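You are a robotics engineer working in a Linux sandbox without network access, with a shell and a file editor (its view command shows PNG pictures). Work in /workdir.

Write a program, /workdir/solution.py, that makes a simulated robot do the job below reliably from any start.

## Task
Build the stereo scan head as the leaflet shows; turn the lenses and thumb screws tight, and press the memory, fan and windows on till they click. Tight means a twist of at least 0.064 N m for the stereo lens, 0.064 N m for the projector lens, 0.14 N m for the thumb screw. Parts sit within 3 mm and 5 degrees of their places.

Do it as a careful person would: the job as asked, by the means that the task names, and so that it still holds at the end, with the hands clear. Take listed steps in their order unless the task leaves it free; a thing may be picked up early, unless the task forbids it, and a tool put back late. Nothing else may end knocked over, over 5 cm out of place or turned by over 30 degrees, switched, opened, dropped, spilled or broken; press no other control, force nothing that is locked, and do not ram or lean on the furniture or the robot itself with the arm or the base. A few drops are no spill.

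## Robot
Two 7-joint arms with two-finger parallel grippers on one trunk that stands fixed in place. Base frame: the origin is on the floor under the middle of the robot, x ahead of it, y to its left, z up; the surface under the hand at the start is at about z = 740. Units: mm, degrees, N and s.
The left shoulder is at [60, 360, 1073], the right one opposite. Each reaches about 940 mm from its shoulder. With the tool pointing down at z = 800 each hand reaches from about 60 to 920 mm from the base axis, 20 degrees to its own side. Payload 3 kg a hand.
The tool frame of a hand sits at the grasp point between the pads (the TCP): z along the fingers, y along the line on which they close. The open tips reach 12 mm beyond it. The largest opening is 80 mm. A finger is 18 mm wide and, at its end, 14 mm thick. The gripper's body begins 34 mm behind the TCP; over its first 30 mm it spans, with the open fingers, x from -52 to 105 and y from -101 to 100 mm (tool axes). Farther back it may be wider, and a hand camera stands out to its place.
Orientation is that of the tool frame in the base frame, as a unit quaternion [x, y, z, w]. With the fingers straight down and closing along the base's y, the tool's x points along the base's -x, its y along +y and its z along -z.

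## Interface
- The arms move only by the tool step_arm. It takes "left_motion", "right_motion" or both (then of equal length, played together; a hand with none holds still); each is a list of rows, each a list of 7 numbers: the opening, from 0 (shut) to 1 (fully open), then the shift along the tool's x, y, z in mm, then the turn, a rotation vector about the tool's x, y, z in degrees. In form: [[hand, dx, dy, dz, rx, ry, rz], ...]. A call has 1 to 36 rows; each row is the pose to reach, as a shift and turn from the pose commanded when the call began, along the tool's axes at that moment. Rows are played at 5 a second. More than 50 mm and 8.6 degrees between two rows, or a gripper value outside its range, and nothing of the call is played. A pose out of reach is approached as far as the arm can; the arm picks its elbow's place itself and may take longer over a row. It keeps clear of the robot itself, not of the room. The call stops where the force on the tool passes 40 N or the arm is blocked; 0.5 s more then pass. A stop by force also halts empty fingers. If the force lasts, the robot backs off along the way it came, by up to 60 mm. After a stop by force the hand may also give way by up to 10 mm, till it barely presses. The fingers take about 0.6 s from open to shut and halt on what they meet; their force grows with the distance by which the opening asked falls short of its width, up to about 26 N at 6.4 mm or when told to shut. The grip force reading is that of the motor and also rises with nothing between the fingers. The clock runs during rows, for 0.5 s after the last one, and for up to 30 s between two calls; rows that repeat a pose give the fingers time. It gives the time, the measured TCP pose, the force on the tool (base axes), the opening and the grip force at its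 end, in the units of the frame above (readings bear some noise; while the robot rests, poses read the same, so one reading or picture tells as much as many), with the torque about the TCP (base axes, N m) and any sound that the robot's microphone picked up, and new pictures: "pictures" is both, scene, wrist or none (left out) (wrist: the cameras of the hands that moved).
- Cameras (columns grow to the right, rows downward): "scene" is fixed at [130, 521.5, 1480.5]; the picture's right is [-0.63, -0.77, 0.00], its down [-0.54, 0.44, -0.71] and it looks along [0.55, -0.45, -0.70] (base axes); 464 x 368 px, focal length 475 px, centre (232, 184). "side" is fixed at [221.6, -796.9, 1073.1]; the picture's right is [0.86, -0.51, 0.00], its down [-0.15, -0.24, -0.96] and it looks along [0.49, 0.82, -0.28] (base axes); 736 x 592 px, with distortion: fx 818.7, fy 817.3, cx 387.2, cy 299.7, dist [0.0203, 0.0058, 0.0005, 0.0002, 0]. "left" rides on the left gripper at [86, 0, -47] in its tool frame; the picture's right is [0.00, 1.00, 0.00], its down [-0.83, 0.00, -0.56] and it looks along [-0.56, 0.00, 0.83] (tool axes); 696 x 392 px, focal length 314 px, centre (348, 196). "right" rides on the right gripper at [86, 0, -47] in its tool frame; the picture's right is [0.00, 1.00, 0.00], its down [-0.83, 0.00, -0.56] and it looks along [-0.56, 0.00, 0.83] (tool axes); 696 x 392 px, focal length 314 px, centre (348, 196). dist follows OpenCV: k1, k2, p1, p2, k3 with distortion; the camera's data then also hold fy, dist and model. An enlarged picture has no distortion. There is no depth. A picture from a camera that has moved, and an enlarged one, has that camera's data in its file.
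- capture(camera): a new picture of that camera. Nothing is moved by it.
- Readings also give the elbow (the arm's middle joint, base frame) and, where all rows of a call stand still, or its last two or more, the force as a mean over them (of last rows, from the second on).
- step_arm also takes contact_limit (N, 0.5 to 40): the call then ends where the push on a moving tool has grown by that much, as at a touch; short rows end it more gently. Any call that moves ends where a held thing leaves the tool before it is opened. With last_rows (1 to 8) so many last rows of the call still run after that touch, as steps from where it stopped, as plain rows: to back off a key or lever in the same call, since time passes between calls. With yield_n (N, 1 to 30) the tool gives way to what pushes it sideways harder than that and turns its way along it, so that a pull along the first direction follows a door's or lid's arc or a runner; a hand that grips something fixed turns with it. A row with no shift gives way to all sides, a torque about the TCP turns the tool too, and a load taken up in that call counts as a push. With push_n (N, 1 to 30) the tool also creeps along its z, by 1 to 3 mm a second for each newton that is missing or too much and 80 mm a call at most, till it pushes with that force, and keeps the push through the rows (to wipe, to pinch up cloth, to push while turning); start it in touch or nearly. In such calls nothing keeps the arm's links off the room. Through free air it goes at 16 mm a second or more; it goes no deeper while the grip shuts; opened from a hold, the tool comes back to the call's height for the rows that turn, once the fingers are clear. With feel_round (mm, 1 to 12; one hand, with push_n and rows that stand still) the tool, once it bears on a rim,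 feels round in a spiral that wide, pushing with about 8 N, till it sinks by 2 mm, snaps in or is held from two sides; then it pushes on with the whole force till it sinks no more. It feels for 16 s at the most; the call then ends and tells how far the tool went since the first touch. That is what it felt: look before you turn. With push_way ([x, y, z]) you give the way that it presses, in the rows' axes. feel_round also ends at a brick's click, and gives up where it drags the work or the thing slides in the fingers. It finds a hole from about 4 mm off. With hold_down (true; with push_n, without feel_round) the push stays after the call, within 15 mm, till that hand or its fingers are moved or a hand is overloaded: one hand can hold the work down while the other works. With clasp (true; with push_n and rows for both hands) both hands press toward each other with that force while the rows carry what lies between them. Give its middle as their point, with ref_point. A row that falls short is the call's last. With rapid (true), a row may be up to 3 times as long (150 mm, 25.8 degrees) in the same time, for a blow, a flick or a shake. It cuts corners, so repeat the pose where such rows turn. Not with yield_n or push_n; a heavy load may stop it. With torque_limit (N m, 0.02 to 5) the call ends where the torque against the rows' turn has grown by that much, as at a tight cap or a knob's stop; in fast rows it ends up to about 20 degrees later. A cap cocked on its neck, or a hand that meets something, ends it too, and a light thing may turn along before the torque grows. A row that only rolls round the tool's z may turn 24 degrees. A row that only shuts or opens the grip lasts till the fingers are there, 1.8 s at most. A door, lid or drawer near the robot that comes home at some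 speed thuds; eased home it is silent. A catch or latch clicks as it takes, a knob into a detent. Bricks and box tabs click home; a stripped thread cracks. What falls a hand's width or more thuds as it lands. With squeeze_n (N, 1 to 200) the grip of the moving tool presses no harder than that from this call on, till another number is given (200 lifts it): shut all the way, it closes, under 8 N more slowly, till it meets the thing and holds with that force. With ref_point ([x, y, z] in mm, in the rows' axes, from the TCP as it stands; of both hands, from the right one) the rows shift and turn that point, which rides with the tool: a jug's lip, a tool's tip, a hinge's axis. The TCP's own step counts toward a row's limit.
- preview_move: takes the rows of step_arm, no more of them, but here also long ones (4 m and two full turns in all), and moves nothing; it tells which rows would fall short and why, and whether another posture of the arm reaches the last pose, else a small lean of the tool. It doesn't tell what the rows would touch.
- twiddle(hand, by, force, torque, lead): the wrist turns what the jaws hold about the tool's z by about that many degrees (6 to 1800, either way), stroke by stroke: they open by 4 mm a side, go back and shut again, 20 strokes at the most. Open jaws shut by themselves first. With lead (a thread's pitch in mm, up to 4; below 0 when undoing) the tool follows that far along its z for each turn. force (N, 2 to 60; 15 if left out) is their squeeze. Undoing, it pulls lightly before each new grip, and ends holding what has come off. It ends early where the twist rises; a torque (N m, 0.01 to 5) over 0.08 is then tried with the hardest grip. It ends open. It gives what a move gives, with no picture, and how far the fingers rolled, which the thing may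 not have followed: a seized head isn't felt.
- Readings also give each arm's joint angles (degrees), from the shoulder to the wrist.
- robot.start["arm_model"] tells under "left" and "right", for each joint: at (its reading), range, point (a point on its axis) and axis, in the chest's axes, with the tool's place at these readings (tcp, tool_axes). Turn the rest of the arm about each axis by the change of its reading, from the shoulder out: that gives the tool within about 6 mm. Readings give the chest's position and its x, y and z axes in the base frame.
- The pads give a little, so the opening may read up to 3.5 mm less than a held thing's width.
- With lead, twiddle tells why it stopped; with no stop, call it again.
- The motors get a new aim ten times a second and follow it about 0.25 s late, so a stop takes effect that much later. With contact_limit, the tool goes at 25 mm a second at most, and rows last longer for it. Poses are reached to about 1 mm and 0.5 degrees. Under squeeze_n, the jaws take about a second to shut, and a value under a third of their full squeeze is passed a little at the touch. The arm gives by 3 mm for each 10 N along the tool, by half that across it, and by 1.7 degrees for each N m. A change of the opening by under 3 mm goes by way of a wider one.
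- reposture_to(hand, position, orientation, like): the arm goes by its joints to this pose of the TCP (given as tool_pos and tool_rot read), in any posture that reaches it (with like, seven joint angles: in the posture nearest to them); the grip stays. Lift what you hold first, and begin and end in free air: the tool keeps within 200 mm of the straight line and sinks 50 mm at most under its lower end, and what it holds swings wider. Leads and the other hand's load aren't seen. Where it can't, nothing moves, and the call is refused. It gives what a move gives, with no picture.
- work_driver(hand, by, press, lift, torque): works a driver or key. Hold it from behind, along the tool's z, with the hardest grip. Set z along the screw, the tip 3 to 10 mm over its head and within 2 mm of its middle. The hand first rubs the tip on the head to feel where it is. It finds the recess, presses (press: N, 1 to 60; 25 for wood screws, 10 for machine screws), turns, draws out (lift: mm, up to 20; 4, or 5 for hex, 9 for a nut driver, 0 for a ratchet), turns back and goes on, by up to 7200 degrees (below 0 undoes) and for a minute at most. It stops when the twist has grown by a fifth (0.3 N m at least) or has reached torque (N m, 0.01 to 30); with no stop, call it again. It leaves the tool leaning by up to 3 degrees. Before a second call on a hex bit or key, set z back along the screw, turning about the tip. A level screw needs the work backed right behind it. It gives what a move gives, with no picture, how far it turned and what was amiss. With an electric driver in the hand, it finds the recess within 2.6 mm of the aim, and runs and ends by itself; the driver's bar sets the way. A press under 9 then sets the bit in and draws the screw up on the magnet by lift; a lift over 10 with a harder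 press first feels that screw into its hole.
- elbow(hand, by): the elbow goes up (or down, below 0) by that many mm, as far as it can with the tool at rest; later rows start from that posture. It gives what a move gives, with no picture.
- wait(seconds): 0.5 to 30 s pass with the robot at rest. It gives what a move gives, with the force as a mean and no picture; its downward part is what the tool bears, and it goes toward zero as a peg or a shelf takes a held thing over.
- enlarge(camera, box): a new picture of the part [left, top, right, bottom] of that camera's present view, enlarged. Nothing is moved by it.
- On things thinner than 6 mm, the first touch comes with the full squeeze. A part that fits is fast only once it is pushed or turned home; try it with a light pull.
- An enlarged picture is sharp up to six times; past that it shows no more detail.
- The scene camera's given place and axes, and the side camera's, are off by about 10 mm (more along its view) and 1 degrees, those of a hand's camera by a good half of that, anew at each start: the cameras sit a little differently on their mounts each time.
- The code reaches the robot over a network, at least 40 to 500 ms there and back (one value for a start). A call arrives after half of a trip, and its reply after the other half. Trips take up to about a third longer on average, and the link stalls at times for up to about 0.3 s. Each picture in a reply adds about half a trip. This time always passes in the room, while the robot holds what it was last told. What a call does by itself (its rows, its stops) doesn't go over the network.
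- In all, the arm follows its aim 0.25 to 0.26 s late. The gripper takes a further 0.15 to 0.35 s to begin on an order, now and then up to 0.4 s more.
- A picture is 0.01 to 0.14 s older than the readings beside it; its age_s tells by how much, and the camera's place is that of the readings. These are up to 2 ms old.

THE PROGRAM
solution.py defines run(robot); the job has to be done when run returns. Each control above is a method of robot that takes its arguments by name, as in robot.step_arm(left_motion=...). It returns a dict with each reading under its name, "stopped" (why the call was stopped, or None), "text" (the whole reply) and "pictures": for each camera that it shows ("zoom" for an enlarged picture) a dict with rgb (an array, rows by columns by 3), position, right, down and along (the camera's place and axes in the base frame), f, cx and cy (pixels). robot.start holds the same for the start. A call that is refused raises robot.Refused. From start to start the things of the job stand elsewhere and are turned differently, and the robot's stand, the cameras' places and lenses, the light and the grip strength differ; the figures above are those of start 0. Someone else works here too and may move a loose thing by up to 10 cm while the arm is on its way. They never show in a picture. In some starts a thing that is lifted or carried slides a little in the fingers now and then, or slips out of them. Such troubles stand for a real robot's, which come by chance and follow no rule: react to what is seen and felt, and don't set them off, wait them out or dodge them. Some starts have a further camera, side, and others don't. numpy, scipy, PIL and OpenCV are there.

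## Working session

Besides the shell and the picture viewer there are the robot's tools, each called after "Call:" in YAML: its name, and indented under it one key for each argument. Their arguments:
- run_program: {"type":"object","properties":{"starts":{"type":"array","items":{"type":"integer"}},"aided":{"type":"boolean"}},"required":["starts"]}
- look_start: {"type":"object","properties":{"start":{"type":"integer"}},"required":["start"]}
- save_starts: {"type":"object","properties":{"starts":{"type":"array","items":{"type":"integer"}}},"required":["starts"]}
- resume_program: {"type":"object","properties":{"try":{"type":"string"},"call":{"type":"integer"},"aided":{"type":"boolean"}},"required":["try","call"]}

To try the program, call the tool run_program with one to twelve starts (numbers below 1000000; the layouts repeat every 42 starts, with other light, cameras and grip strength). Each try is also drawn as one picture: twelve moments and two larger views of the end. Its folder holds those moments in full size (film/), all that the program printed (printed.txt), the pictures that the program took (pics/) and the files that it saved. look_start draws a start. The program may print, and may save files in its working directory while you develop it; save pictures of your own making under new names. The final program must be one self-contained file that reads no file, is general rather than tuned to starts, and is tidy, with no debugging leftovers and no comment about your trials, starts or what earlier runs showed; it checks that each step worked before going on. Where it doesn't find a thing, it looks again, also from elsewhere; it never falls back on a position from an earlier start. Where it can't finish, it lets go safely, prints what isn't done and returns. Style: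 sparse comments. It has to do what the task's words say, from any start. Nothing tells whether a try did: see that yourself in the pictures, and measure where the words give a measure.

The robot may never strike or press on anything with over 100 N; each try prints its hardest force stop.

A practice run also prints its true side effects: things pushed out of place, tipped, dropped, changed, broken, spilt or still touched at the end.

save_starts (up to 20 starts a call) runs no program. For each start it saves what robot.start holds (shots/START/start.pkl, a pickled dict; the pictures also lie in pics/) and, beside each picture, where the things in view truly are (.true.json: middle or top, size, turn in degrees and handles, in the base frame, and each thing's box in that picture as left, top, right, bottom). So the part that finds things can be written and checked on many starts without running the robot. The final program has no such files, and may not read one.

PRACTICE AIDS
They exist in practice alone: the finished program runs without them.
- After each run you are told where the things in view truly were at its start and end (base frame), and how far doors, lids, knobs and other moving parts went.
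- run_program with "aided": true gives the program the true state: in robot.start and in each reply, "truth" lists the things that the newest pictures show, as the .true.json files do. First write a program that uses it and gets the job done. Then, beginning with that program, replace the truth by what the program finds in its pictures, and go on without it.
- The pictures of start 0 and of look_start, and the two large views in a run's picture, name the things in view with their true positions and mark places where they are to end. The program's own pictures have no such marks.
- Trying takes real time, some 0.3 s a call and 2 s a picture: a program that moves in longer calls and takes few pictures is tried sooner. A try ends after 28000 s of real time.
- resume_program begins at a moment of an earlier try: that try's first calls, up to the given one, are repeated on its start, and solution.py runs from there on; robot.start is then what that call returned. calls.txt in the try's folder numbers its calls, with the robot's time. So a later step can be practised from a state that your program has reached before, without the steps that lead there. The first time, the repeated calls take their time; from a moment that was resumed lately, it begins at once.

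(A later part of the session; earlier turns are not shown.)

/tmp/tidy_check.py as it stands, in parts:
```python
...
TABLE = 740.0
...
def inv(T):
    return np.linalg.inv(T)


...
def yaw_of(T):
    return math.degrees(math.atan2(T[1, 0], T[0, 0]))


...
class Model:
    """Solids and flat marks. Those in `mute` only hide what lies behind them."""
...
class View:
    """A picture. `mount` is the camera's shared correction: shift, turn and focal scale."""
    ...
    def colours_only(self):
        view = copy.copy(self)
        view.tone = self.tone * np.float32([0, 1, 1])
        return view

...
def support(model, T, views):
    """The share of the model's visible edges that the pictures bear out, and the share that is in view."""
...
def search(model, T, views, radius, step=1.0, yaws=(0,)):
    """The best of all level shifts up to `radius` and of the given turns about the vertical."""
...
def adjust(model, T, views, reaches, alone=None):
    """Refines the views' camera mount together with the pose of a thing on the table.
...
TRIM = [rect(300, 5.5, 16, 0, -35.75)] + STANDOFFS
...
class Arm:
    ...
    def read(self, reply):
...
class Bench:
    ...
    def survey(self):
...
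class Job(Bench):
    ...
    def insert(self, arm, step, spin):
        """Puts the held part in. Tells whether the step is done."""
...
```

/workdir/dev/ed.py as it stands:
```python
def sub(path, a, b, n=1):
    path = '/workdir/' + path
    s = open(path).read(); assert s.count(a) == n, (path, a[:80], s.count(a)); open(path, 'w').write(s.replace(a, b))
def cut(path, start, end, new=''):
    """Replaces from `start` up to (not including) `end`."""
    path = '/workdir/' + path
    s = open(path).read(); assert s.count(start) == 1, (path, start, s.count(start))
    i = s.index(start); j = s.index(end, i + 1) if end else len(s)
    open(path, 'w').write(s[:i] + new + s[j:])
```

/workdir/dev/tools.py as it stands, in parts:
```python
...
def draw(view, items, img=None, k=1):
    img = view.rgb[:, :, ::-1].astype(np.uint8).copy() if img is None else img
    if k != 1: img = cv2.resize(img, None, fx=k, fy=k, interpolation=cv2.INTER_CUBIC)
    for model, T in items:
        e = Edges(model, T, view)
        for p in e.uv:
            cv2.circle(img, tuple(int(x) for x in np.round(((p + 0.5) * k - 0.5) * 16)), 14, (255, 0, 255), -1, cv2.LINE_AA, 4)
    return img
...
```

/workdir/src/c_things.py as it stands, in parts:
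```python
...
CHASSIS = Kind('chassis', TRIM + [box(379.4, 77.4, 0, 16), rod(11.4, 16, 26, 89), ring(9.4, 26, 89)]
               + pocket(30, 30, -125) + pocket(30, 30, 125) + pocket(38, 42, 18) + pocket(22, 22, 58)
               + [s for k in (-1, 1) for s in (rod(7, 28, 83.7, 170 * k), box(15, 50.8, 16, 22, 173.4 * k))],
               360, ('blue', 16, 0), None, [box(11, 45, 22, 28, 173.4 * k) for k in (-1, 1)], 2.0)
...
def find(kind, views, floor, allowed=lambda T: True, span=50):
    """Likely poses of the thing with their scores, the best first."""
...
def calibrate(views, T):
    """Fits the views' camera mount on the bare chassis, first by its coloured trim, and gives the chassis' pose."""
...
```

View /workdir/runs/045_start121/film.png

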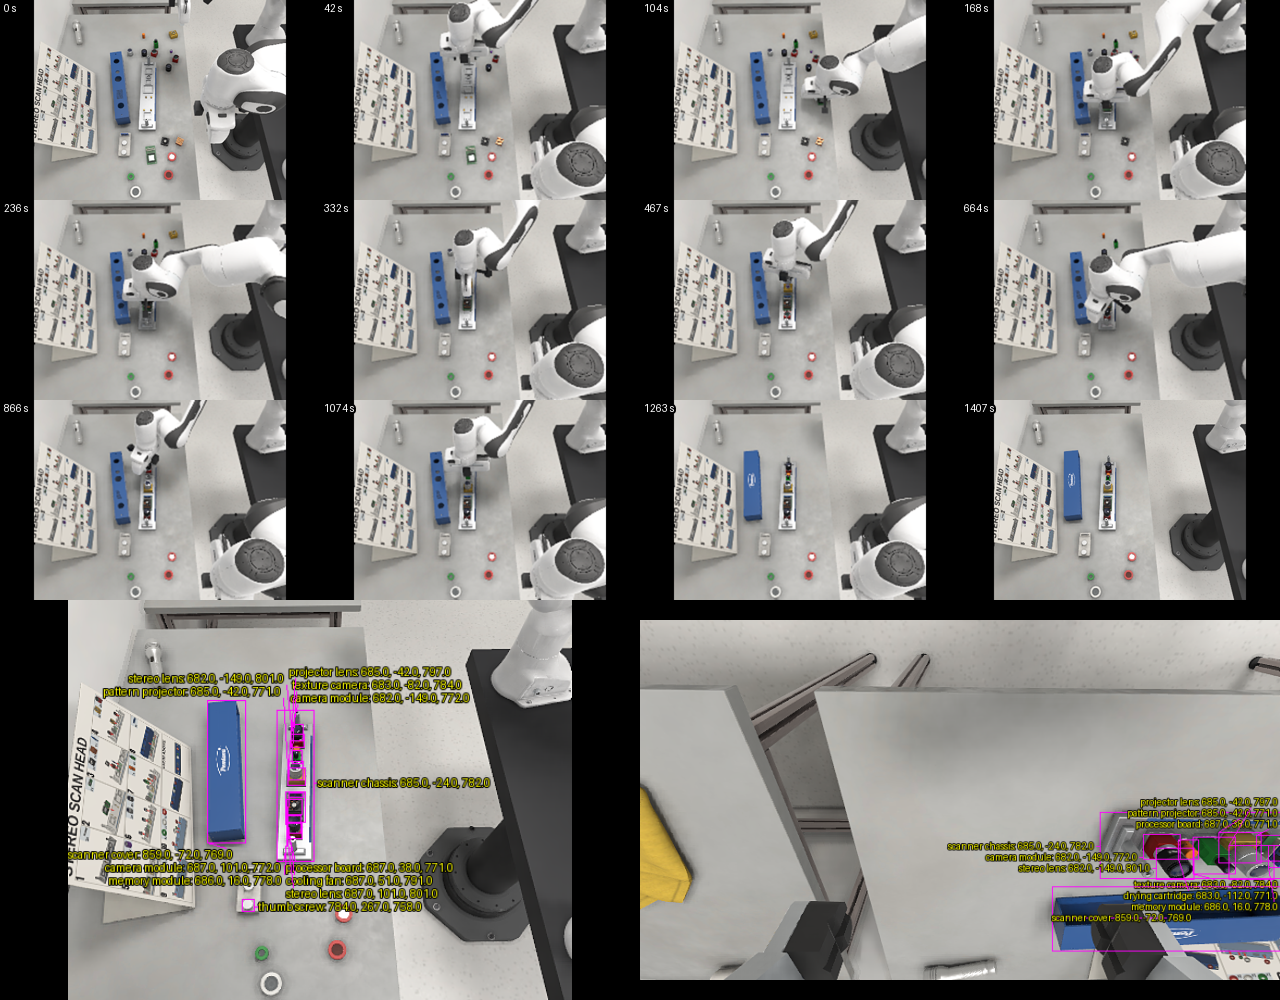

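```bash
cd /workdir && sed -n '/^class View/,$p' src/b_vision.py; sed -n '/^def find(/,$p' src/c_things.py; grep -n "^def " src/c_things.py
```

```text
class View:
    """A picture. `mount` is the camera's shared correction: shift, turn and focal scale."""

    def __init__(self, picture, mount, blockers=()):
        self.rgb = picture['rgb'].astype(np.float32)
        self.tone = cv2.GaussianBlur(np.sqrt(self.rgb + 8) @ TONES, (0, 0), 0.7)
        self.given = np.eye(4)
        axes = np.array([picture['right'], picture['down'], picture['along']]).T
        self.given[:3, :3] = Rotation.from_matrix(axes).as_matrix()
        self.given[:3, 3] = picture['position']
        self.focal, self.centre = picture['f'], np.array([picture['cx'], picture['cy']]) - 0.5
        self.size = np.array(self.rgb.shape[1::-1])
        self.mount, self.blockers, self.masks, self.cameras = mount, list(blockers), {}, {}

    def colours_only(self):
        view = copy.copy(self)
        view.tone = self.tone * np.float32([0, 1, 1])
        return view

    @property
    def camera(self):
        key = self.mount.tobytes()
        if key not in self.cameras:
            self.cameras[key] = nudge(self.given, self.mount)
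        return self.cameras[key]

    def hsv(self):
        """Hue, saturation and value, with the table taken as a grey of value 1."""
        pixels = self.rgb[::4, ::4].reshape(-1, 3)
        pale = pixels[np.ptp(pixels, axis=1) < 0.25 * pixels.max(1)]
        grey = np.median(pale if len(pale) > 50 else pixels, axis=0)
        return cv2.split(cv2.cvtColor(cv2.blur(self.rgb, (2, 2)) / grey.astype(np.float32), cv2.COLOR_RGB2HSV))

    @property
    def f(self):
        return self.focal * (1 + self.mount[6])

    def project(self, points):
        q = apply(inv(self.camera), points)
        return self.centre + self.f * q[..., :2] / np.maximum(q[..., 2:], 1.0)

    def on_plane(self, uv, z):
        C, flat = self.camera, (np.asarray(uv) - self.centre) / self.f
        ray = np.concatenate([flat, np.ones_like(flat[..., :1])], -1) @ C[:3, :3].T
        return C[:3, 3] + ray * (z - C[2, 3]) / np.minimum(ray[..., 2:], -1e-3)

    def shows(self, points):
        uv = self.project(points)
        inside = ((uv > 3) & (uv < self.size - 4)).all(-1)
        return inside & unhidden(points, self.camera[:3, 3], self.blockers)


# ---------------------------------------------------------------- fitting

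class Edges:
    """A model's visible edge points in a view, with their pixels and the pixels' normals."""

    def __init__(self, model, T, view):
        C = view.camera
        points, ways = model.edges(apply(inv(T), C[:3, 3]))
        self.all = len(points)
        points, ways = apply(T, points), ways @ T[:3, :3].T
        seen = view.shows(points)
        self.view, self.points = view, points[seen]
        self.uv = view.project(self.points)
        self.way = unit(view.project(self.points + 0.1 * ways[seen]) - self.uv)
        self.normal = self.way[:, ::-1] * [1, -1]
        self.scale = view.f / np.maximum(apply(inv(C), self.points)[:, 2], 1.0)

    def match(self, reach):
        """Looks along each normal for the picture's edge, up to `reach` mm away."""
        span = np.maximum(reach * self.scale, 1.5)
        n = int(min(2 * span.max(), 40)) + 2 if len(span) else 3
        steps = np.linspace(-1, 1, 2 * n + 1)
        at = self.uv[:, None] + (span[:, None] * steps)[..., None] * self.normal[:, None]
        slope = 0
        for side in (-1.2, 0, 1.2):
            p = at + side * self.way[:, None]
            half = 0.75 * self.normal[:, None]
            slope = slope + sample(self.view.tone, p + half) - sample(self.view.tone, p - half)
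        slope = np.linalg.norm(slope, axis=-1) / 3
        inner = slope[:, 1:-1]
        peak = (inner >= slope[:, :-2]) & (inner > slope[:, 2:])
        worth = peak * inner / (inner + 15) * np.exp(-1.2 * steps[1:-1] ** 2)
        k, rows = worth.argmax(1) + 1, np.arange(len(span))
        a, b, c = slope[rows, k - 1], slope[rows, k], slope[rows, k + 1]
        sub = np.clip((a - c) / (2 * np.minimum(a - 2 * b + c, -1e-6)), -0.5, 0.5)
        self.found = self.uv + ((steps[k] + sub / n) * span)[:, None] * self.normal
        self.weight = peak[rows, k - 1] * b ** 2 / (b ** 2 + 8 ** 2)
        return self

    def linearise(self, T):
        """Misses in mm and their derivatives by the thing's pose and by the camera's mount."""
        C, f = self.view.camera, self.view.f
        q = apply(inv(C), self.points)
        flat = q[:, :2] / q[:, 2:]
        miss = ((self.found - self.view.centre - f * flat) * self.normal).sum(1) / self.scale
        radial = (flat * self.normal).sum(1)
        g = np.c_[self.normal, -radial]
        by_mount = np.c_[-g, -np.cross(q, g), radial * q[:, 2]]
        g = g @ C[:3, :3].T @ T[:3, :3]
        return miss, np.c_[g, np.cross(apply(inv(T), self.points), g)], by_mount

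    def trust(self, miss, reach):
        width = np.maximum(0.35 * reach, 0.5 / self.scale)
        return self.weight / (1 + (miss / width) ** 2) ** 2 / (0.3 ** 2 + (0.6 / self.scale) ** 2)


FLAT = np.array([20, 20, 1e-3, 1e-5, 1e-5, 0.5])


def fit(model, T, views, free=FLAT, plane=None, reaches=(2.5, 1.5, 1.0, 0.7)):
    """Refines the pose; `free` is how far it may go along and about the axes of `plane`, else the level ones."""
    plane = pose(*T[:3, 3], yaw_of(T)) if plane is None else plane
    rest, gone = inv(plane) @ T, np.zeros(6)
    for reach in reaches:
        matches = [Edges(model, plane @ rest, v).match(reach) for v in views]
        terms = [m.linearise(plane) for m in matches]
        step = np.zeros(6)
        for _ in range(4):
            H = np.diag(1 / np.square(free))
            b = -H @ gone
            for m, (miss, J, _) in zip(matches, terms):
                w = m.trust(miss - J @ step, reach)
                H = H + (J.T * w) @ J
                b = b + (J.T * w) @ miss
            step = np.linalg.solve(H, b)
        plane, gone = nudge(plane, step), gone + step
    return plane @ rest


def support(model, T, views):
    """The share of the model's visible edges that the pictures bear out, and the share that is in view."""
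    good = seen = every = 0
    for v in views:
        m = Edges(model, T, v).match(0.9)
        miss = m.linearise(T)[0]
        good += (m.weight * np.exp(-(miss / np.maximum(0.6, 1.0 / m.scale)) ** 2)).sum()
        seen, every = seen + len(miss), every + m.all
    return good / max(seen, 1), seen / max(every, 1)


def contrast(model, T, views, shifts, step, count=130):
    """For each of the shifts, `step` apart, how much the pictures change across the model's edges."""
    total, used = np.zeros(len(shifts)), 1e-6
    for v in views:
        e = Edges(model, T, v)
        if len(e.uv):
            pick = np.unique(np.linspace(0, len(e.uv) - 1, count).astype(int))
            uv = v.project(e.points[pick] + shifts[:, None])
            half = max(0.9, 0.6 * step * np.median(e.scale)) * e.normal[pick]
            slope = np.linalg.norm(sample(v.tone, uv + half) - sample(v.tone, uv - half), axis=-1)
            total, used = total + (slope / (slope + 25)).sum(1), used + len(pick)
    return total / used


def search(model, T, views, radius, step=1.0, yaws=(0,)):
    """The best of all level shifts up to `radius` and of the given turns about the vertical."""
    plane, axis = pose(*T[:3, 3], yaw_of(T)), np.arange(-radius, radius + step / 2, step)
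    shifts = patch(axis, axis, [0]) @ plane[:3, :3].T
    turned = [plane @ pose(yaw=yaw) @ inv(plane) @ T for yaw in yaws]
    scores = np.array([contrast(model, A, views, shifts, step) for A in turned])
    i, k = np.unravel_index(scores.argmax(), scores.shape)
    return pose(*shifts[k]) @ turned[i]


def adjust(model, T, views, reaches, alone=None):
    """Refines the views' camera mount together with the pose of a thing on the table.

    `alone` gives the poses at which each view by itself shows the thing, while the mount is still far off."""
    mount, prior = views[0].mount, 1 / np.square([8, 8, 10, 0.02, 0.02, 0.02, 0.01, 30, 30, 0.05])
    for reach in reaches:
        terms = []
        for view, A in zip(views, alone or [T] * len(views)):
            m = Edges(model, A, view).match(reach)
            m.points = apply(T @ inv(A), m.points)
            miss, by_pose, by_mount = m.linearise(T)
            terms.append((m, miss, np.c_[by_mount, by_pose[:, [0, 1, 5]]]))
        step = np.zeros(10)
        for k in range(6):
            H, b = np.diag(prior), -prior * np.r_[mount, 0, 0, 0]
            for m, miss, J in terms:
                w = m.trust(miss - J @ step, 40 / 2 ** k if alone else reach)
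                H, b = H + (J.T * w) @ J, b + (J.T * w) @ miss
            step = np.linalg.solve(H, b)
        mount += step[:7]
        T, alone = nudge(T, [*step[7:9], 0, 0, 0, step[9]]), None
    return T


def find(kind, views, floor, allowed=lambda T: True, span=50):
    """Likely poses of the thing with their scores, the best first."""
    tried, found = [], []
    for view in views:
        for T in guesses(kind, view, floor):
            if not allowed(T) or any(distance(T, A) < 8 and abs(yaw_of(T) - yaw_of(A)) < 2 for A in tried):
                continue
            tried.append(T)
            big = kind.radius > 100
            T, score = settle(kind, T, views, 20 if big else 14, 3 if big else span)
            if score > 0.3 and allowed(T) and right_colour(kind, T, views):
                found.append((score, T))
    best = []
    for score, T in sorted(found, key=lambda f: -f[0]):
        if all(np.linalg.norm(T[:2, 3] - B[:2, 3]) > kind.radius for _, B in best):
            best.append((score, T))
    return best


def calibrate(views, T):
    """Fits the views' camera mount on the bare chassis, first by its coloured trim, and gives the chassis' pose."""
    trim, coloured = Model(TRIM, CHASSIS.solids[4:], 1.0), [v.colours_only() for v in views]
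    for radius in (20, 6):
        alone = [search(trim, T, [v], radius, 1.5, np.arange(-2, 2.1, 0.5)) for v in coloured]
        T = adjust(trim, T, coloured, (3, 3, 2, 1.5, 1), alone)
    return adjust(CHASSIS.model, T, views, (1.5, 1.2, 1.2, 1, 1, 0.8, 0.7, 0.6, 0.6))


def find_leaflet(views):
    T = search(LEAFLET, pose(920, 40, TABLE + 7, -90) @ turn([60, 0, 0]), views, 120, 5.0, range(-15, 16, 3))
    return fit(LEAFLET, T, views, reaches=(6, 4, 2.5, 2))


def along_stripes(kind, T, view):
    """The pose of the slide or the heat sink, turned so that its y runs along its stripes or fins."""
    if kind not in (SLIDE, SINK):
        return T
    axis = np.linspace(-0.65, 0.65, 81) * kind.radius
    grid = np.stack(np.meshgrid(axis, axis, [kind.height]), -1)[:, :, 0]
    dy, dx = np.gradient(sample(view.tone, view.project(apply(T, grid)))[..., 0])
    across = np.angle(((dx + 1j * dy) ** 2)[np.hypot(grid[..., 0], grid[..., 1]) < axis[-1]].sum(), deg=True) / 2
    return T @ pose(yaw=across if kind is SLIDE else 90 * round(across / 90))


19:def pocket(w, d, x):
23:def window(name, outer, inner, colour):
80:def colour_mask(view, colour):
95:def colour_share(kind, T, views, colour):
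107:def right_colour(kind, T, views):
113:def plan_view(view, colour, z):
124:def disc(size):
128:def bars(mask, corner, z, length):
142:def guesses(kind, view, floor):
157:def settle(kind, T, views, radius, span):
169:def find(kind, views, floor, allowed=lambda T: True, span=50):
188:def calibrate(views, T):
197:def find_leaflet(views):
202:def along_stripes(kind, T, view):
```

```bash
cd /workdir && cat dev/x_run.py; ls runs/*/survey.pkl | wc -l; ls -la runs/045_start123/survey.pkl
```

```text
import pickle, base64, time, traceback, zlib
np.set_printoptions(precision=2, suppress=True, linewidth=200)
LOG = open('log.txt', 'w')
def note(*a):
    print(*['%.2f' % x if isinstance(x, float) else x for x in a], file=LOG, flush=True)
class Spy:
    def __init__(self, robot, n=0):
        self._r, self.start, self.n = robot, robot.start, n
        self.Refused = robot.Refused
    def __getattr__(self, name):
        f = getattr(self._r, name)
        def call(**k):
            r = f(**k); self.n += 1
            side = k.get('hand') or k.get('camera') or ('left' if 'left_motion' in k else 'right')
            opts = {a: b for a, b in k.items() if 'motion' not in a and a not in ('hand', 'camera', 'push_way', 'box')}
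            rows = k.get(side + '_motion')
            words = [l for l in r['text'].split('\n') if l and not any(l.startswith(p) for p in ('left joints', 'right joints', 'clock', 'left_', 'right_', 'chest', 'truth'))] if name not in ('enlarge', 'capture') else []
            if side + '_tool_pos' in r and name not in ('enlarge', 'capture'):
                note('   #%d %s %s %s %s t=%.0f j=%s p=%s F=%s M=%.3f g=%.0f w=%.1f %s' % (self.n, name, side[0], len(rows) if rows else '', opts or '', r['clock'], ','.join('%.0f' % j for j in r[side + '_joint angles']), np.array(r[side + '_tool_pos']),
                     np.array(r[side + '_wrist_force']), r[side + '_wrist_torque'][2], r[side + '_gripper_force'], r[side + '_width'], ' | '.join(words)[:700]))
            return r
        return call
_init = View.__init__
VIEWS = []
def _keep(self, picture, mount, blockers=()):
    _init(self, picture, mount, blockers); self.picture = picture; self.no = SPY.n; VIEWS.extend([] if WATCH else [self])
View.__init__ = _keep
_sure = Sighting.sure
def _shown(self, T):
    out = _sure(self, T); ims = []
    for v in self.views:
        a = v.picture['rgb'][:, :, ::-1].copy()
        for p in Edges(self.look.model, T, v).uv: cv2.circle(a, tuple(int(x) for x in np.round(p * 16)), 14, (255, 0, 255), -1, cv2.LINE_AA, 4)
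        for q in np.linspace(0, 1, 20): cv2.circle(a, tuple(int(x) for x in v.project(apply(T, [0, 0, self.kind.height + 8 * q]))), 2, (0, 255, 255), -1)
        h, w = a.shape[:2]; ims.append(cv2.resize(a[:, (w - h) // 2:(w + h) // 2] if self.kind.radius < 100 else a, (260, 260), interpolation=cv2.INTER_AREA))
    cv2.imwrite('s%03d.jpg' % SPY.n, np.hstack(ims))
    pickle.dump((self.kind.name, [(v.picture, v.mount, v.blockers) for v in self.views], self.point, T), open('s%03d.pkl' % SPY.n, 'wb'))
    note('   picture s%03d' % SPY.n, 'accepted' if out is not None else 'rejected')
    return out
Sighting.sure = _shown
_seek = Bench.seek
def _saved_seek(self, kind, last):
    if WATCH: self.lost = (kind.name, last); save(self, 'seek')
    return _seek(self, kind, last)
Bench.seek = _saved_seek
_route = Job.route
def _saved_route(self, thing, goal):
    if not thing.stands: save(self, 'route')
    return _route(self, thing, goal)
Job.route = _saved_route
_fit = fit
def fit(model, T, views, *a, **k):
    out = _fit(model, T, views, *a, **k)
    if WATCH and any(x.model is model for x in KINDS.values()):
        v = views[-1]
        name = [n for n, x in globals().items() if isinstance(x, Kind) and x.model is model]
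        d = inv(T) @ out
        note('      fit #%d' % v.no, name, 'moved', d[:3, 3], rotvec_of(d), 'support %.2f %.2f' % support(model, out, views))
        if not hasattr(v, 'drawn'): v.drawn = v.picture['rgb'][:, :, ::-1].copy()
        for p in Edges(model, out, v).uv:
            cv2.circle(v.drawn, tuple(int(x) for x in np.round(p * 16)), 14, (255, 0, 255), -1, cv2.LINE_AA, 4)
        cv2.imwrite('v%03d.jpg' % v.no, v.drawn)
        v.fits = getattr(v, 'fits', []) + [(name, T, out)]
        pickle.dump((v.picture, v.mount, v.blockers, v.fits), open('v%03d.pkl' % v.no, 'wb'))
    return out
WATCH = False
KINDS = {n: x for n, x in list(globals().items()) if isinstance(x, Kind)}
def save(job, label):
    name = lambda k: [n for n, x in KINDS.items() if x is k][0]
    S = dict(n=SPY.n, things=[(name(t.kind), {k: v for k, v in vars(t).items() if k != 'kind'}) for t in job.things], named={k: job.things.index(t) for k, t in job.named.items()},
             arms=[{k: v for k, v in vars(a).items() if k not in ('robot', 'reply', 'held')} for a in job.arms], other={k: v for k, v in vars(job).items() if k not in ('robot', 'arms', 'things', 'named', 'sight', 'target') and not callable(v)})
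    pickle.dump(S, open('ck_%03d.pkl' % SPY.n, 'wb'))
    note('== checkpoint', label, 'call', SPY.n)
def restore(job, S):
    for n, d in S['things']:
        t = Thing(KINDS[n], d['T']); vars(t).update(d); job.things.append(t)
    job.named = {k: job.things[i] for k, i in S['named'].items()}
    for a, d in zip(job.arms, S['arms']): vars(a).update(d)
    vars(job).update(S['other']); SPY.n = S['n']
def run(robot):
    global SPY, WATCH
    SPY = Spy(robot)
    job = Job(SPY)
    job.lost = None
    try:
        if STATE: restore(job, pickle.loads(zlib.decompress(base64.b64decode(STATE))))
        else:
            job.survey()
            for t in job.things: note(t.kind.name, t.T[:3, 3], yaw_of(t.T))
            note('leaflet', job.leaflet[:3, 3], yaw_of(job.leaflet))
            save(job, 'survey')
            pickle.dump([(v.picture, v.mount, v.blockers) for v in VIEWS], open('survey.pkl', 'wb'))
        WATCH = True
        if STATE and job.lost and SEEK: job.seek([k for k in KINDS.values() if k.name == job.lost[0]][0], job.lost[-1])
        if 'experiment' in globals(): return experiment(job)
        for step in STEPS[:LAST]:
            if step.name not in job.named:
                job.fit_part(step); save(job, step.name)
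        job.finish()
    except Exception as e:
        note(traceback.format_exc()); print(len(job.named), repr(e)[:150])
148
-rw-r--r-- 1 agent agent 15567402 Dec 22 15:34 runs/045_start123/survey.pkl
```

```bash
cd /workdir && sed -n 1,18p src/c_things.py; sed -n 26,168p src/c_things.py; cat > dev/t_cal.py <<'EOF'
import os; os.environ['OMP_NUM_THREADS']=os.environ['OPENBLAS_NUM_THREADS']='1'
exec(open('/workdir/dev/offline.py').read())
import time, multiprocessing
def load(path, side):
    S = pickle.load(open(path, 'rb'))[:16]; mount = np.zeros(7)
    part = S[:8] if side == 0 else S[8:16]
    return [View(p, mount, b) for p, m, b in part], part[0][1]
def one(a):
    path, side = a; t0 = time.time()
    views, old = load(path, side)
    found = find(CHASSIS, views[:1], TABLE) or find(CHASSIS, views, TABLE)
    T = calibrate(views[:-1], found[0][1])
    m = views[0].mount
    return '%s %d found %.2f sup %.2f min %.2f T %s %.2f mount %s %s %.3f dold %.2f %.0fs' % (path.split('/')[-2], side, found[0][0], support(CHASSIS.model, T, views[:-1])[0], min(support(CHASSIS.model, T, [v])[0] for v in views[:-1]), T[:2, 3], yaw_of(T), m[:3], np.degrees(m[3:6]), m[6], np.abs(m - old)[:3].max(), time.time() - t0)
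if __name__ == '__main__':
    paths = sorted(p for g in sys.argv[1:] for p in glob.glob('/workdir/runs/%s/survey.pkl' % g))
    with multiprocessing.Pool(2) as pool:
        for r in pool.imap(one, [(p, s) for p in paths for s in (0, 1)]): print(r, flush=True)
EOF
python3 dev/t_cal.py '045_*'
```

```text
# ---------------------------------------------------------------- the kit

class Kind:
    """A sort of part. `period` is the turn after which it looks the same (0: round). `cue` is its colour, the height
    at which that shows and the least share of the outline that it fills. `grip` is the place along x, the lowest and
    highest level for the pads, and the widths across y and, if it may be held that way too, across x."""

    def __init__(self, name, shapes, period, cue, grip=None, mute=(), gap=1.5):
        self.name, self.period, self.cue, self.grip = name, period, cue, grip
        self.model = Model(shapes, mute, gap)
        self.solids = self.model.solids
        self.round = all(s[0] == 'rod' for s in self.solids)
        self.height = max(s[6] for s in self.solids)
        self.radius = max(math.hypot(abs(x) + a, abs(y) + b) if shape == 'box' else abs(x) + a
                          for shape, x, y, a, b, _, _ in self.solids)
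        self.skin = np.concatenate([p for s in self.solids for z in s[5:] for p, _ in outline(s, z, 4)])




STANDOFFS = [rod(3.75, 16, 24.8, x, y) for x, y in ((-96, -16), (-96, 16), (-28, 9), (-28, -16))]
TRIM = [rect(300, 5.5, 16, 0, -35.75)] + STANDOFFS
CHASSIS = Kind('chassis', TRIM + [box(379.4, 77.4, 0, 16), rod(11.4, 16, 26, 89), ring(9.4, 26, 89)]
               + pocket(30, 30, -125) + pocket(30, 30, 125) + pocket(38, 42, 18) + pocket(22, 22, 58)
               + [s for k in (-1, 1) for s in (rod(7, 28, 83.7, 170 * k), box(15, 50.8, 16, 22, 173.4 * k))],
               360, ('blue', 16, 0), None, [box(11, 45, 22, 28, 173.4 * k) for k in (-1, 1)], 2.0)
HOLES = [ring(r, 73, x) for r, x in ((2.6, -170), (14, -125), (16, 18), (9, 58), (14, 125), (2.6, 170))]
COVER = Kind('cover', [box(369, 58, 0, 73)] + HOLES,
             360, ('blue', 55, 0.6), (0, 45, 73, 58, None), gap=2.0)
BOARD = Kind('processor board', [box(78, 42, 0, 1.6), box(33.6, 33.6, 1.6, 11, -13), box(8.1, 37.1, 1.6, 9.3, 22),
                                 ring(2.15, 1.6, -34, -16), ring(2.15, 1.6, 34, 9)],
             360, ('green', 2, 0.2), (-13, 3, 11, 33.6, None))
SINK = Kind('heat sink', [box(28, 27.8, 1, 20)],
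            180, ('orange', 15, 0.35), (0, 9.5, 20, 28, 28), gap=1.0)
FAN = Kind('fan', [box(32.7, 32.7, 0, 12), ring(5, 12.6)],
           90, ('black', 10, 0.5), (0, 2, 12, 32.7, 32.7))
MEMORY = Kind('memory module', [box(3, 32, 0, 24)],
              180, ('blue', 16, 0.15), (0, 10, 24, None, 3), gap=1.0)
SCREW = Kind('thumb screw', [rod(10.6, 15.2, 24.4), rod(2, 0.8, 12)],
             0, ('white', 24, 0), (0, 13.5, 24.4, 21.2, 21.2), [rod(5.3, 12, 15.2)], 1.0)
RACK = Kind('rack', [box(100, 48, 0, 18.2, -38), box(10.8, 39.7, 18.2, 25)],
            360, ('blue', 34, 0), gap=2.0)
FULL_RACK = Kind('rack', RACK.solids + [box(3, 32, 25, 42), rod(10.6, 21.4, 30.6, -36), rod(10.6, 21.4, 30.6, -76)],
                 360, ('blue', 34, 0.02))
PROJECTOR = Kind('pattern projector', [box(37.3, 41.3, 0.9, 24), rod(11, 24, 30)],
                 180, ('yellow', 18, 0.4), (0, 9, 23.8, 42, 38))
CAMERA = Kind('camera module', [box(29.3, 29.3, 0.9, 26.4), rod(15, 26.6, 31.8), ring(12.9, 31.8)],
              90, ('red', 16, 0.08), (0, 9, 26, 30, 30))
SLIDE = Kind('stripe slide', [rod(7, 1, 14.8), ring(5.5, 15)],
             180, ('purple', 9, 0.15), (0, 7.5, 15, 14, 14), gap=1.0)
LENS = Kind('stereo lens', [rod(14.9, 3.6, 34), ring(12.2, 34)],
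            0, ('black', 20, 0.4), (0, 21, 34, 29.5, 29.5), [rod(12.5, 0, 3.6)])
BEAM_LENS = Kind('projector lens', [rod(15.5, 0, 34), ring(11.8, 34)],
                 0, ('dark', 34, 0.05), (0, 21, 34, 31, 31))
CARTRIDGE = Kind('drying cartridge', [rod(8, 0, 29.8)],
                 0, ('orange', 18, 0.5), (0, 14, 30, 16, 16), gap=1.0)
TEXTURE = Kind('texture camera', [box(21.5, 21.5, 0.8, 40), rod(7, 40, 57)],
               90, ('green', 24, 0.25), (0, 20, 40, 22, 22))
RED = window('red window', 18.5, 11.5, 'red')
GREEN = window('green window', 13.5, 6.6, 'green')
WHITE = window('white window', 20.5, 13.6, 'white')
RACKED = MEMORY, SCREW  # these cannot stand by themselves

LEAFLET = Model([rect(420, 300, 0, 0, 150)] + [rect(w, 262.5, 0, 0, 138.8) for w in (201.7, 403.4)]
                + [rect(403.4, 87.5, 0, 0, 138.8), rect(0, 262.5, 0, 0, 138.8)], gap=6.0)

HUES = {'red': (-20, 11), 'orange': (11, 36), 'yellow': (36, 62), 'green': (85, 165), 'blue': (198, 238),
        'purple': (250, 300)}


# ---------------------------------------------------------------- finding things

def colour_mask(view, colour):
    if colour not in view.masks:
        hue, saturation, value = view.hsv
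        if colour in ('dark', 'black'):
            mask = (value < (0.62 if colour == 'dark' else 0.38)) & ((saturation < 0.45) | (value < 0.25))
        elif colour == 'white':
            level = cv2.medianBlur(np.clip(value * 128, 0, 255).astype(np.uint8), 81) / 128
            mask = (value > 1.12 * level) & (saturation < 0.2)
        else:
            low, high = HUES[colour]
            mask = ((hue - low) % 360 < high - low) & (saturation > 0.38) & (value > 0.15)
        view.masks[colour] = mask.astype(np.uint8)
    return view.masks[colour]


def colour_share(kind, T, views, colour):
    """How much of the thing's outline has the colour, in the view that shows most."""
    shares = [0.0]
    for v in views:
        points = apply(T, kind.skin)
        if v.shows(points).mean() > 0.6:
            inside = np.zeros(v.size[::-1], np.uint8)
            cv2.fillConvexPoly(inside, cv2.convexHull(np.round(v.project(points)).astype(np.int32)), 1)
            shares.append(colour_mask(v, colour)[inside > 0].mean())
    return max(shares)


def right_colour(kind, T, views):
    if kind is BEAM_LENS and colour_share(kind, T, views, 'black') > 0.45:
        return False
    return kind.radius > 100 or colour_share(kind, T, views, kind.cue[0]) >= kind.cue[2]


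def plan_view(view, colour, z):
    """The colour's mask as seen from above at height z, 1 mm a pixel, and the place of its first pixel."""
    corner = np.array([440.0, -620.0])
    xs, ys = corner[0] + np.arange(540), corner[1] + np.arange(1240)
    grid = np.stack(np.meshgrid(xs, ys, [z], indexing='ij'), -1)[:, :, 0]
    uv = view.project(grid)
    near = np.linalg.norm(grid - view.camera[:3, 3], axis=-1) < 2.6 * (view.camera[2, 3] - z)
    inside = near & ((uv >= 0) & (uv < view.size - 1)).all(-1)
    return sample(colour_mask(view, colour), uv) * inside.astype(np.uint8), corner


def disc(size):
    return cv2.getStructuringElement(cv2.MORPH_ELLIPSE, (size, size))


def bars(mask, corner, z, length):
    """Poses of the long blobs in a plan view."""
    count, labels, stats, _ = cv2.connectedComponentsWithStats(mask)
    for i in range(1, count):
        if stats[i, 2:4].max() > 0.35 * length:
            points = np.argwhere(labels == i) + corner
            middle = points.mean(0)
            way = np.linalg.eigh(np.cov(points.T))[1][:, 1]
            along = (points - middle) @ way
            yaw = math.degrees(math.atan2(way[1], way[0]))
            for end in (along.min() + length / 2, along.max() - length / 2):
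                yield pose(*(middle + end * way), z, -90 + wrap(yaw + 90, 180))


def guesses(kind, view, floor):
    """Rough poses at which the view's colours suggest the thing."""
    colour, height, _ = kind.cue
    mask, corner = plan_view(view, colour, floor + height)
    if kind is CHASSIS:
        thin = mask & ~cv2.dilate(cv2.morphologyEx(mask, cv2.MORPH_OPEN, disc(15)), disc(7))
        return [T @ pose(0, 35.75) for T in bars(cv2.dilate(thin, disc(5)), corner, floor, 304)]
    if kind is COVER:
        return list(bars(cv2.morphologyEx(cv2.dilate(mask, disc(5)), cv2.MORPH_OPEN, disc(21)), corner, floor, 385))
    _, _, stats, middles = cv2.connectedComponentsWithStats(cv2.morphologyEx(mask, cv2.MORPH_CLOSE, disc(5)))
    largest = 5 * kind.radius + 2 * kind.height
    return [pose(*(m[::-1] + corner), floor, -90) for s, m in zip(stats[1:], middles[1:])
            if s[4] > 25 and s[2:4].max() < largest]


def settle(kind, T, views, radius, span):
    """Searches round a rough pose, over turns up to `span`, and fits."""
    views = [v for v in views if v.shows(apply(T, kind.skin)).mean() > (0.25 if kind.radius < 70 else 0.05)]
    if not views:
        return T, 0.0
    stride = math.degrees(2.5 / kind.radius)
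    span = 0 if kind.round else min(span, kind.period / 2)
    yaws = np.arange(-(span // stride), span // stride + 1) * stride
    T = fit(kind.model, search(kind.model, T, views, radius, 2.0 if radius > 5 else 1.0, yaws), views)
    return T, support(kind.model, T, views)[0]


045_start116 0 found 0.48 sup 0.63 min 0.56 T [669.63  20.35] -87.42 mount [ -0.34   0.33 -13.74] [0.23 0.75 0.06] 0.001 dold 0.00 2s
045_start116 1 found 0.52 sup 0.67 min 0.58 T [669.32  20.59] -87.31 mount [ 5.16  0.73 -2.47] [0.22 0.15 0.46] 0.001 dold 0.00 2s
045_start117 0 found 0.66 sup 0.68 min 0.62 T [704.57  10.44] -96.15 mount [-4.54  6.24  7.76] [-0.79  0.22 -0.33] -0.000 dold 0.00 2s
045_start117 1 found 0.55 sup 0.63 min 0.59 T [704.12  10.27] -96.10 mount [-2.   -1.72  2.35] [-0.09  0.01 -0.14] 0.004 dold 0.00 2s
045_start121 0 found 0.63 sup 0.71 min 0.54 T [685.03 -23.68] -91.20 mount [ 2.8   6.82 -0.86] [-0.45  0.17  0.65] -0.001 dold 0.00 2s
045_start121 1 found 0.48 sup 0.59 min 0.57 T [684.81 -23.99] -91.03 mount [-4.06 -0.03  3.25] [-0.23 -0.14 -0.52] 0.005 dold 0.00 2s
045_start122 0 found 0.55 sup 0.69 min 0.67 T [690.7  -17.58] -93.21 mount [2.27 1.3  8.71] [-0.28  0.58  0.01] 0.000 dold 0.00 2s
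045_start122 1 found 0.43 sup 0.59 min 0.56 T [690.65 -17.64] -93.15 mount [-2.71 -3.79  8.5 ] [ 0.11 -0.24 -0.11] 0.001 dold 0.00 2s
045_start123 0 found 0.39 sup 0.57 min 0.55 T [647.29 -13.06] -84.84 mount [1.14 2.26 5.19] [-0.71  0.1   0.12] -0.001 dold 0.00 2s
045_start123 1 found 0.46 sup 0.45 min 0.23 T [644.78 -10.48] -84.33 mount [0.81 0.41 5.18] [-0.13 -0.48 -0.09] -0.007 dold 0.00 2s
045_start124 0 found 0.41 sup 0.59 min 0.43 T [658.08  -7.  ] -98.99 mount [-2.23  5.8  -1.1 ] [-0.07 -0.41 -0.03] -0.005 dold 0.00 2s
045_start124 1 found 0.73 sup 0.71 min 0.59 T [658.44  -7.08] -98.83 mount [2.43 0.2  1.82] [-0.2   0.08 -0.01] 0.003 dold 0.00 2s
045_start138 0 found 0.63 sup 0.62 min 0.58 T [673.83 -13.48] -76.21 mount [1.44 0.51 4.73] [-0.77 -0.02 -0.06] -0.004 dold 0.00 2s
045_start138 1 found 0.49 sup 0.68 min 0.64 T [674.28 -13.39] -76.02 mount [-0.67 -3.38 16.07] [0.02 0.18 0.08] -0.000 dold 0.00 2s
045_start140 0 found 0.56 sup 0.65 min 0.63 T [709.43 -20.86] -88.61 mount [2.75 1.09 6.18] [-0.12 -0.04  0.05] 0.001 dold 0.00 2s
045_start140 1 found 0.54 sup 0.64 min 0.62 T [709.46 -20.8 ] -88.63 mount [-0.72 -2.22 -5.32] [0.06 0.08 0.23] 0.004 dold 0.00 2s
045_start158 0 found 0.49 sup 0.60 min 0.52 T [669.62  20.35] -87.49 mount [-0.01  0.99  8.26] [0.08 0.02 0.33] -0.002 dold 0.00 2s
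045_start158 1 found 0.47 sup 0.71 min 0.68 T [669.83  20.24] -87.35 mount [-2.3  -9.27 10.09] [0.13 0.09 0.27] 0.000 dold 0.00 2s
045_start159 0 found 0.39 sup 0.58 min 0.50 T [704.27  10.04] -96.28 mount [-8.61 -0.39 -1.41] [-0.31 -0.43  0.53] -0.010 dold 0.00 2s
045_start159 1 found 0.54 sup 0.61 min 0.58 T [704.43  10.17] -96.24 mount [-0.33 -1.38  2.57] [ 0.09 -0.01 -0.  ] 0.001 dold 0.00 2s
045_start170 0 found 0.37 sup 0.58 min 0.51 T [694.06 -19.89] -100.30 mount [-3.81  5.6   0.91] [0.41 0.26 0.05] -0.003 dold 0.00 2s
045_start170 1 found 0.56 sup 0.70 min 0.66 T [694.22 -19.97] -100.17 mount [-0.5  -2.09 13.12] [-0.12 -0.4   1.06] 0.000 dold 0.00 2s
045_start176 0 found 0.49 sup 0.57 min 0.50 T [674.77  16.98] -105.42 mount [-0.35 -2.82  1.99] [-0.08  0.35 -0.  ] -0.003 dold 0.00 2s
045_start176 1 found 0.55 sup 0.64 min 0.58 T [674.71  16.82] -105.22 mount [ 0.65 -0.19 -1.95] [ 0.06  0.52 -0.12] 0.002 dold 0.00 2s
```

```bash
cd /workdir && cat > /tmp/c1.py <<'EOF'
import sys; sys.argv = sys.argv[:1]
exec(open('/workdir/dev/t_cal.py').read().split("if __name__")[0])
views, old = load('/workdir/runs/045_start123/survey.pkl', 1)
found = find(CHASSIS, views[:1], TABLE); T = found[0][1]; print(T[:2,3], yaw_of(T))
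views = views[:-1]
trim, coloured = Model(TRIM, CHASSIS.solids[4:], 1.0), [v.colours_only() for v in views]
alone = [search(trim, T, [v], 20, 1.5, np.arange(-2, 2.1, 0.5)) for v in coloured]
for A in alone: print((inv(T) @ A)[:2,3], yaw_of(inv(T) @ A))
ims = [draw(v, [(trim, A)]) for v, A in zip(views, alone)] 
ims.append(ims[0]*0)
cv2.imwrite('/tmp/m.png', np.vstack([np.hstack(ims[i:i+2]) for i in range(0, 8, 2)]))
EOF
python3 /tmp/c1.py
```

```text
[641.58  -8.97] -83.58201122666536
[-3.5  1. ] -0.4999999999999992
[-5.  -0.5] -0.9999999999999992
[-0.5 -0.5] -0.9999999999999992
[-0.5 -0.5] -0.9999999999999992
[4.  2.5] -0.4999999999999992
[-3.5  4. ] -0.9999999999999992
[-20. -20.] -1.9999999999999984
```

View /tmp/m.png

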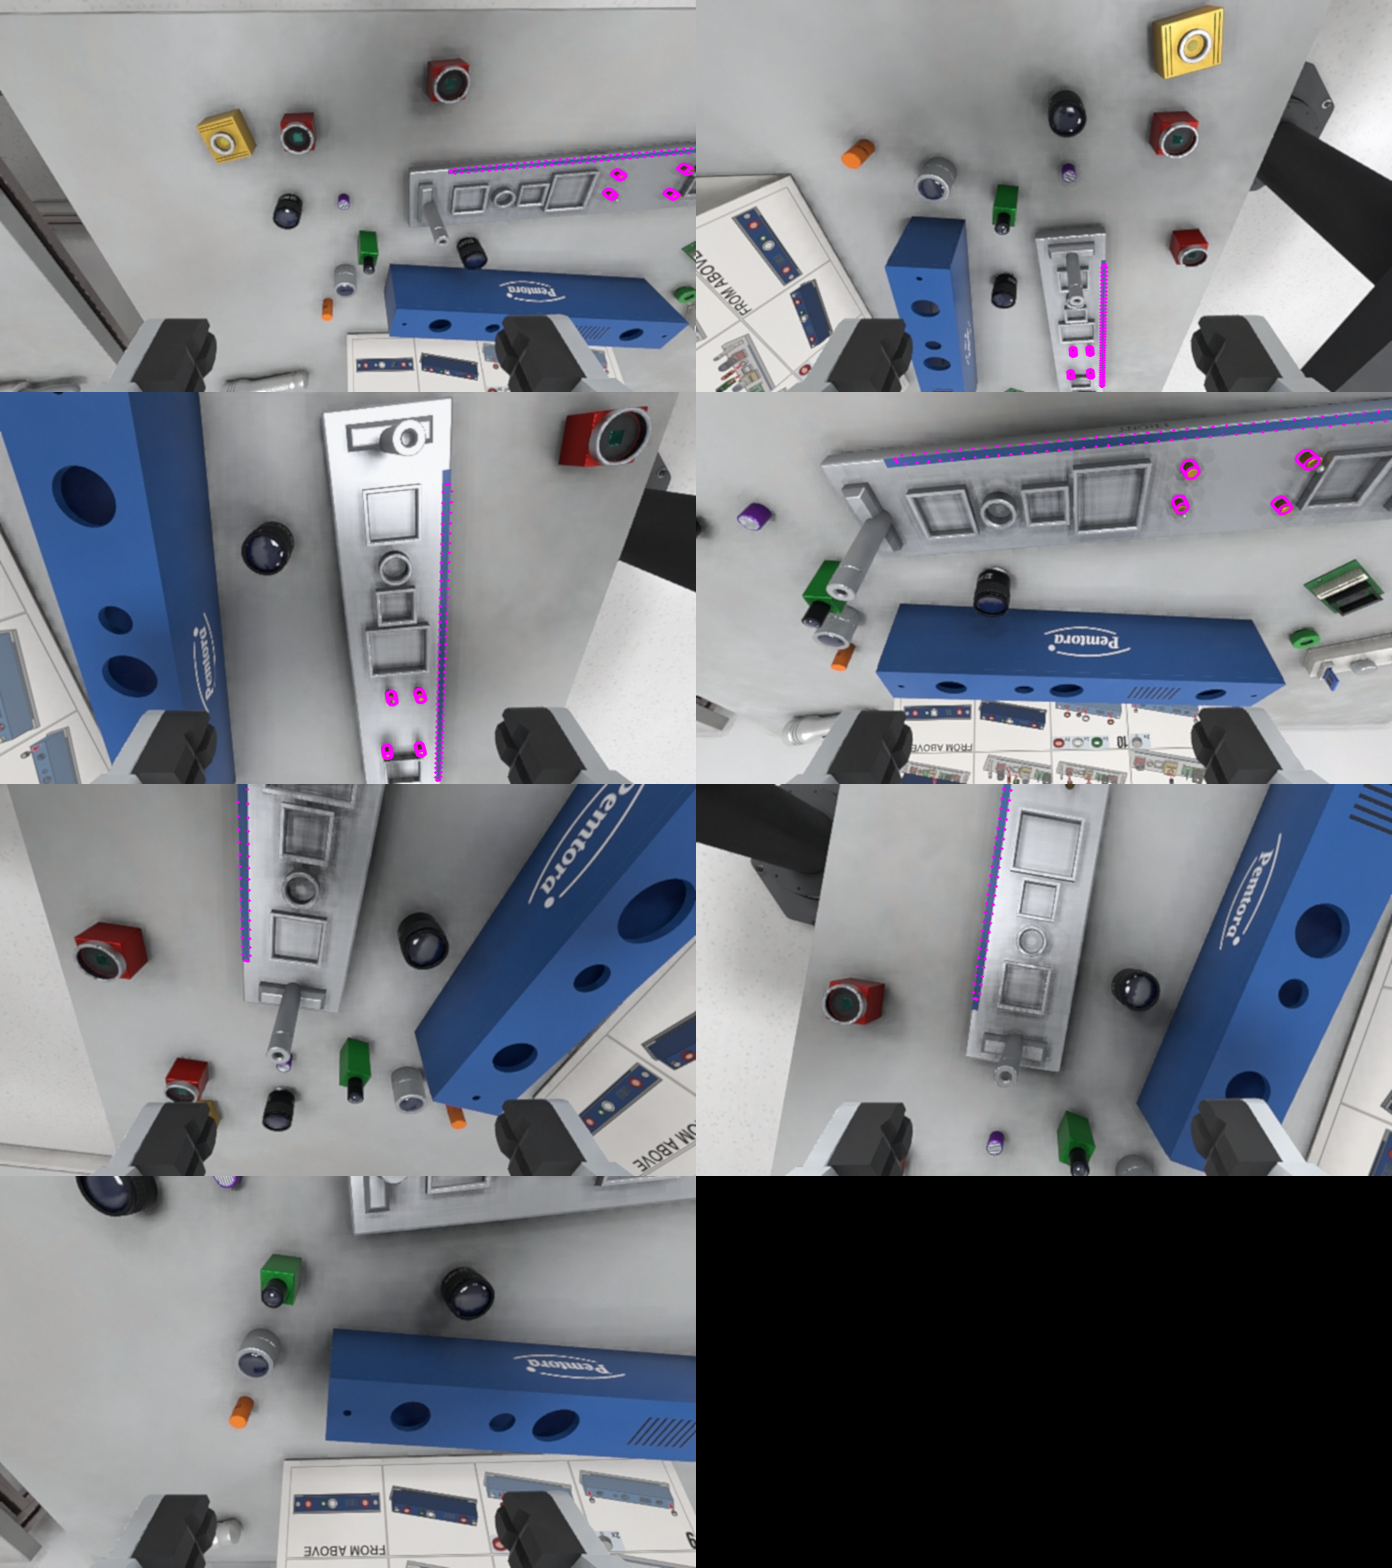

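```bash
cd /workdir && python3 - <<'EOF'
import sys; sys.path.insert(0,'dev')
from ed import sub, cut
sub('src/c_things.py', '''    return adjust(CHASSIS.model, T, views, (1.5, 1.2, 1.2, 1, 1, 0.8, 0.7, 0.6, 0.6))
''', '''    model, mount, fits = CHASSIS.model, views[0].mount, []
    for radius in (0, 8, 5):
        alone = [search(model, T, [v], radius, 1.0, (-0.5, 0, 0.5)) for v in views] if radius else None
        T = adjust(model, T, views, (1.5, 1.2, 1.2, 1, 1, 0.8, 0.7, 0.6, 0.6), alone)
        fits.append((support(model, T, views)[0], T, mount.copy()))
    _, T, mount[:] = max(fits, key=lambda found: found[0])
    return T
''')
EOF
python3 dev/t_cal.py '045_start123' '045_start124' '045_start159'; nohup python3 dev/t_cal.py '045_*' '044_*' '042_*' '041_*' '040_*' '039_*' '038_*' '037_*' '036_*' '031_*' > /tmp/cal_all.txt 2>&1 &
```

```text
045_start123 0 found 0.39 sup 0.57 min 0.55 T [647.29 -13.06] -84.84 mount [1.14 2.26 5.21] [-0.71  0.1   0.12] -0.001 dold 0.02 3s
045_start123 1 found 0.46 sup 0.57 min 0.51 T [647.26 -13.3 ] -84.75 mount [-1.65 -0.42 13.67] [-0.22 -0.1   0.58] -0.017 dold 8.49 3s
045_start124 0 found 0.41 sup 0.60 min 0.45 T [658.1   -6.96] -98.98 mount [-2.16  6.42 -1.7 ] [ 0.08 -0.42 -0.05] -0.002 dold 0.62 3s
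045_start124 1 found 0.73 sup 0.71 min 0.59 T [658.44  -7.08] -98.83 mount [2.43 0.2  1.82] [-0.2   0.08 -0.01] 0.003 dold 0.00 3s
045_start159 0 found 0.39 sup 0.58 min 0.51 T [704.27  10.04] -96.28 mount [-8.61 -0.39 -1.4 ] [-0.31 -0.43  0.53] -0.010 dold 0.01 4s
045_start159 1 found 0.54 sup 0.61 min 0.58 T [704.44  10.17] -96.24 mount [-0.31 -1.4   2.59] [ 0.09 -0.01  0.  ] 0.001 dold 0.02 4s
```

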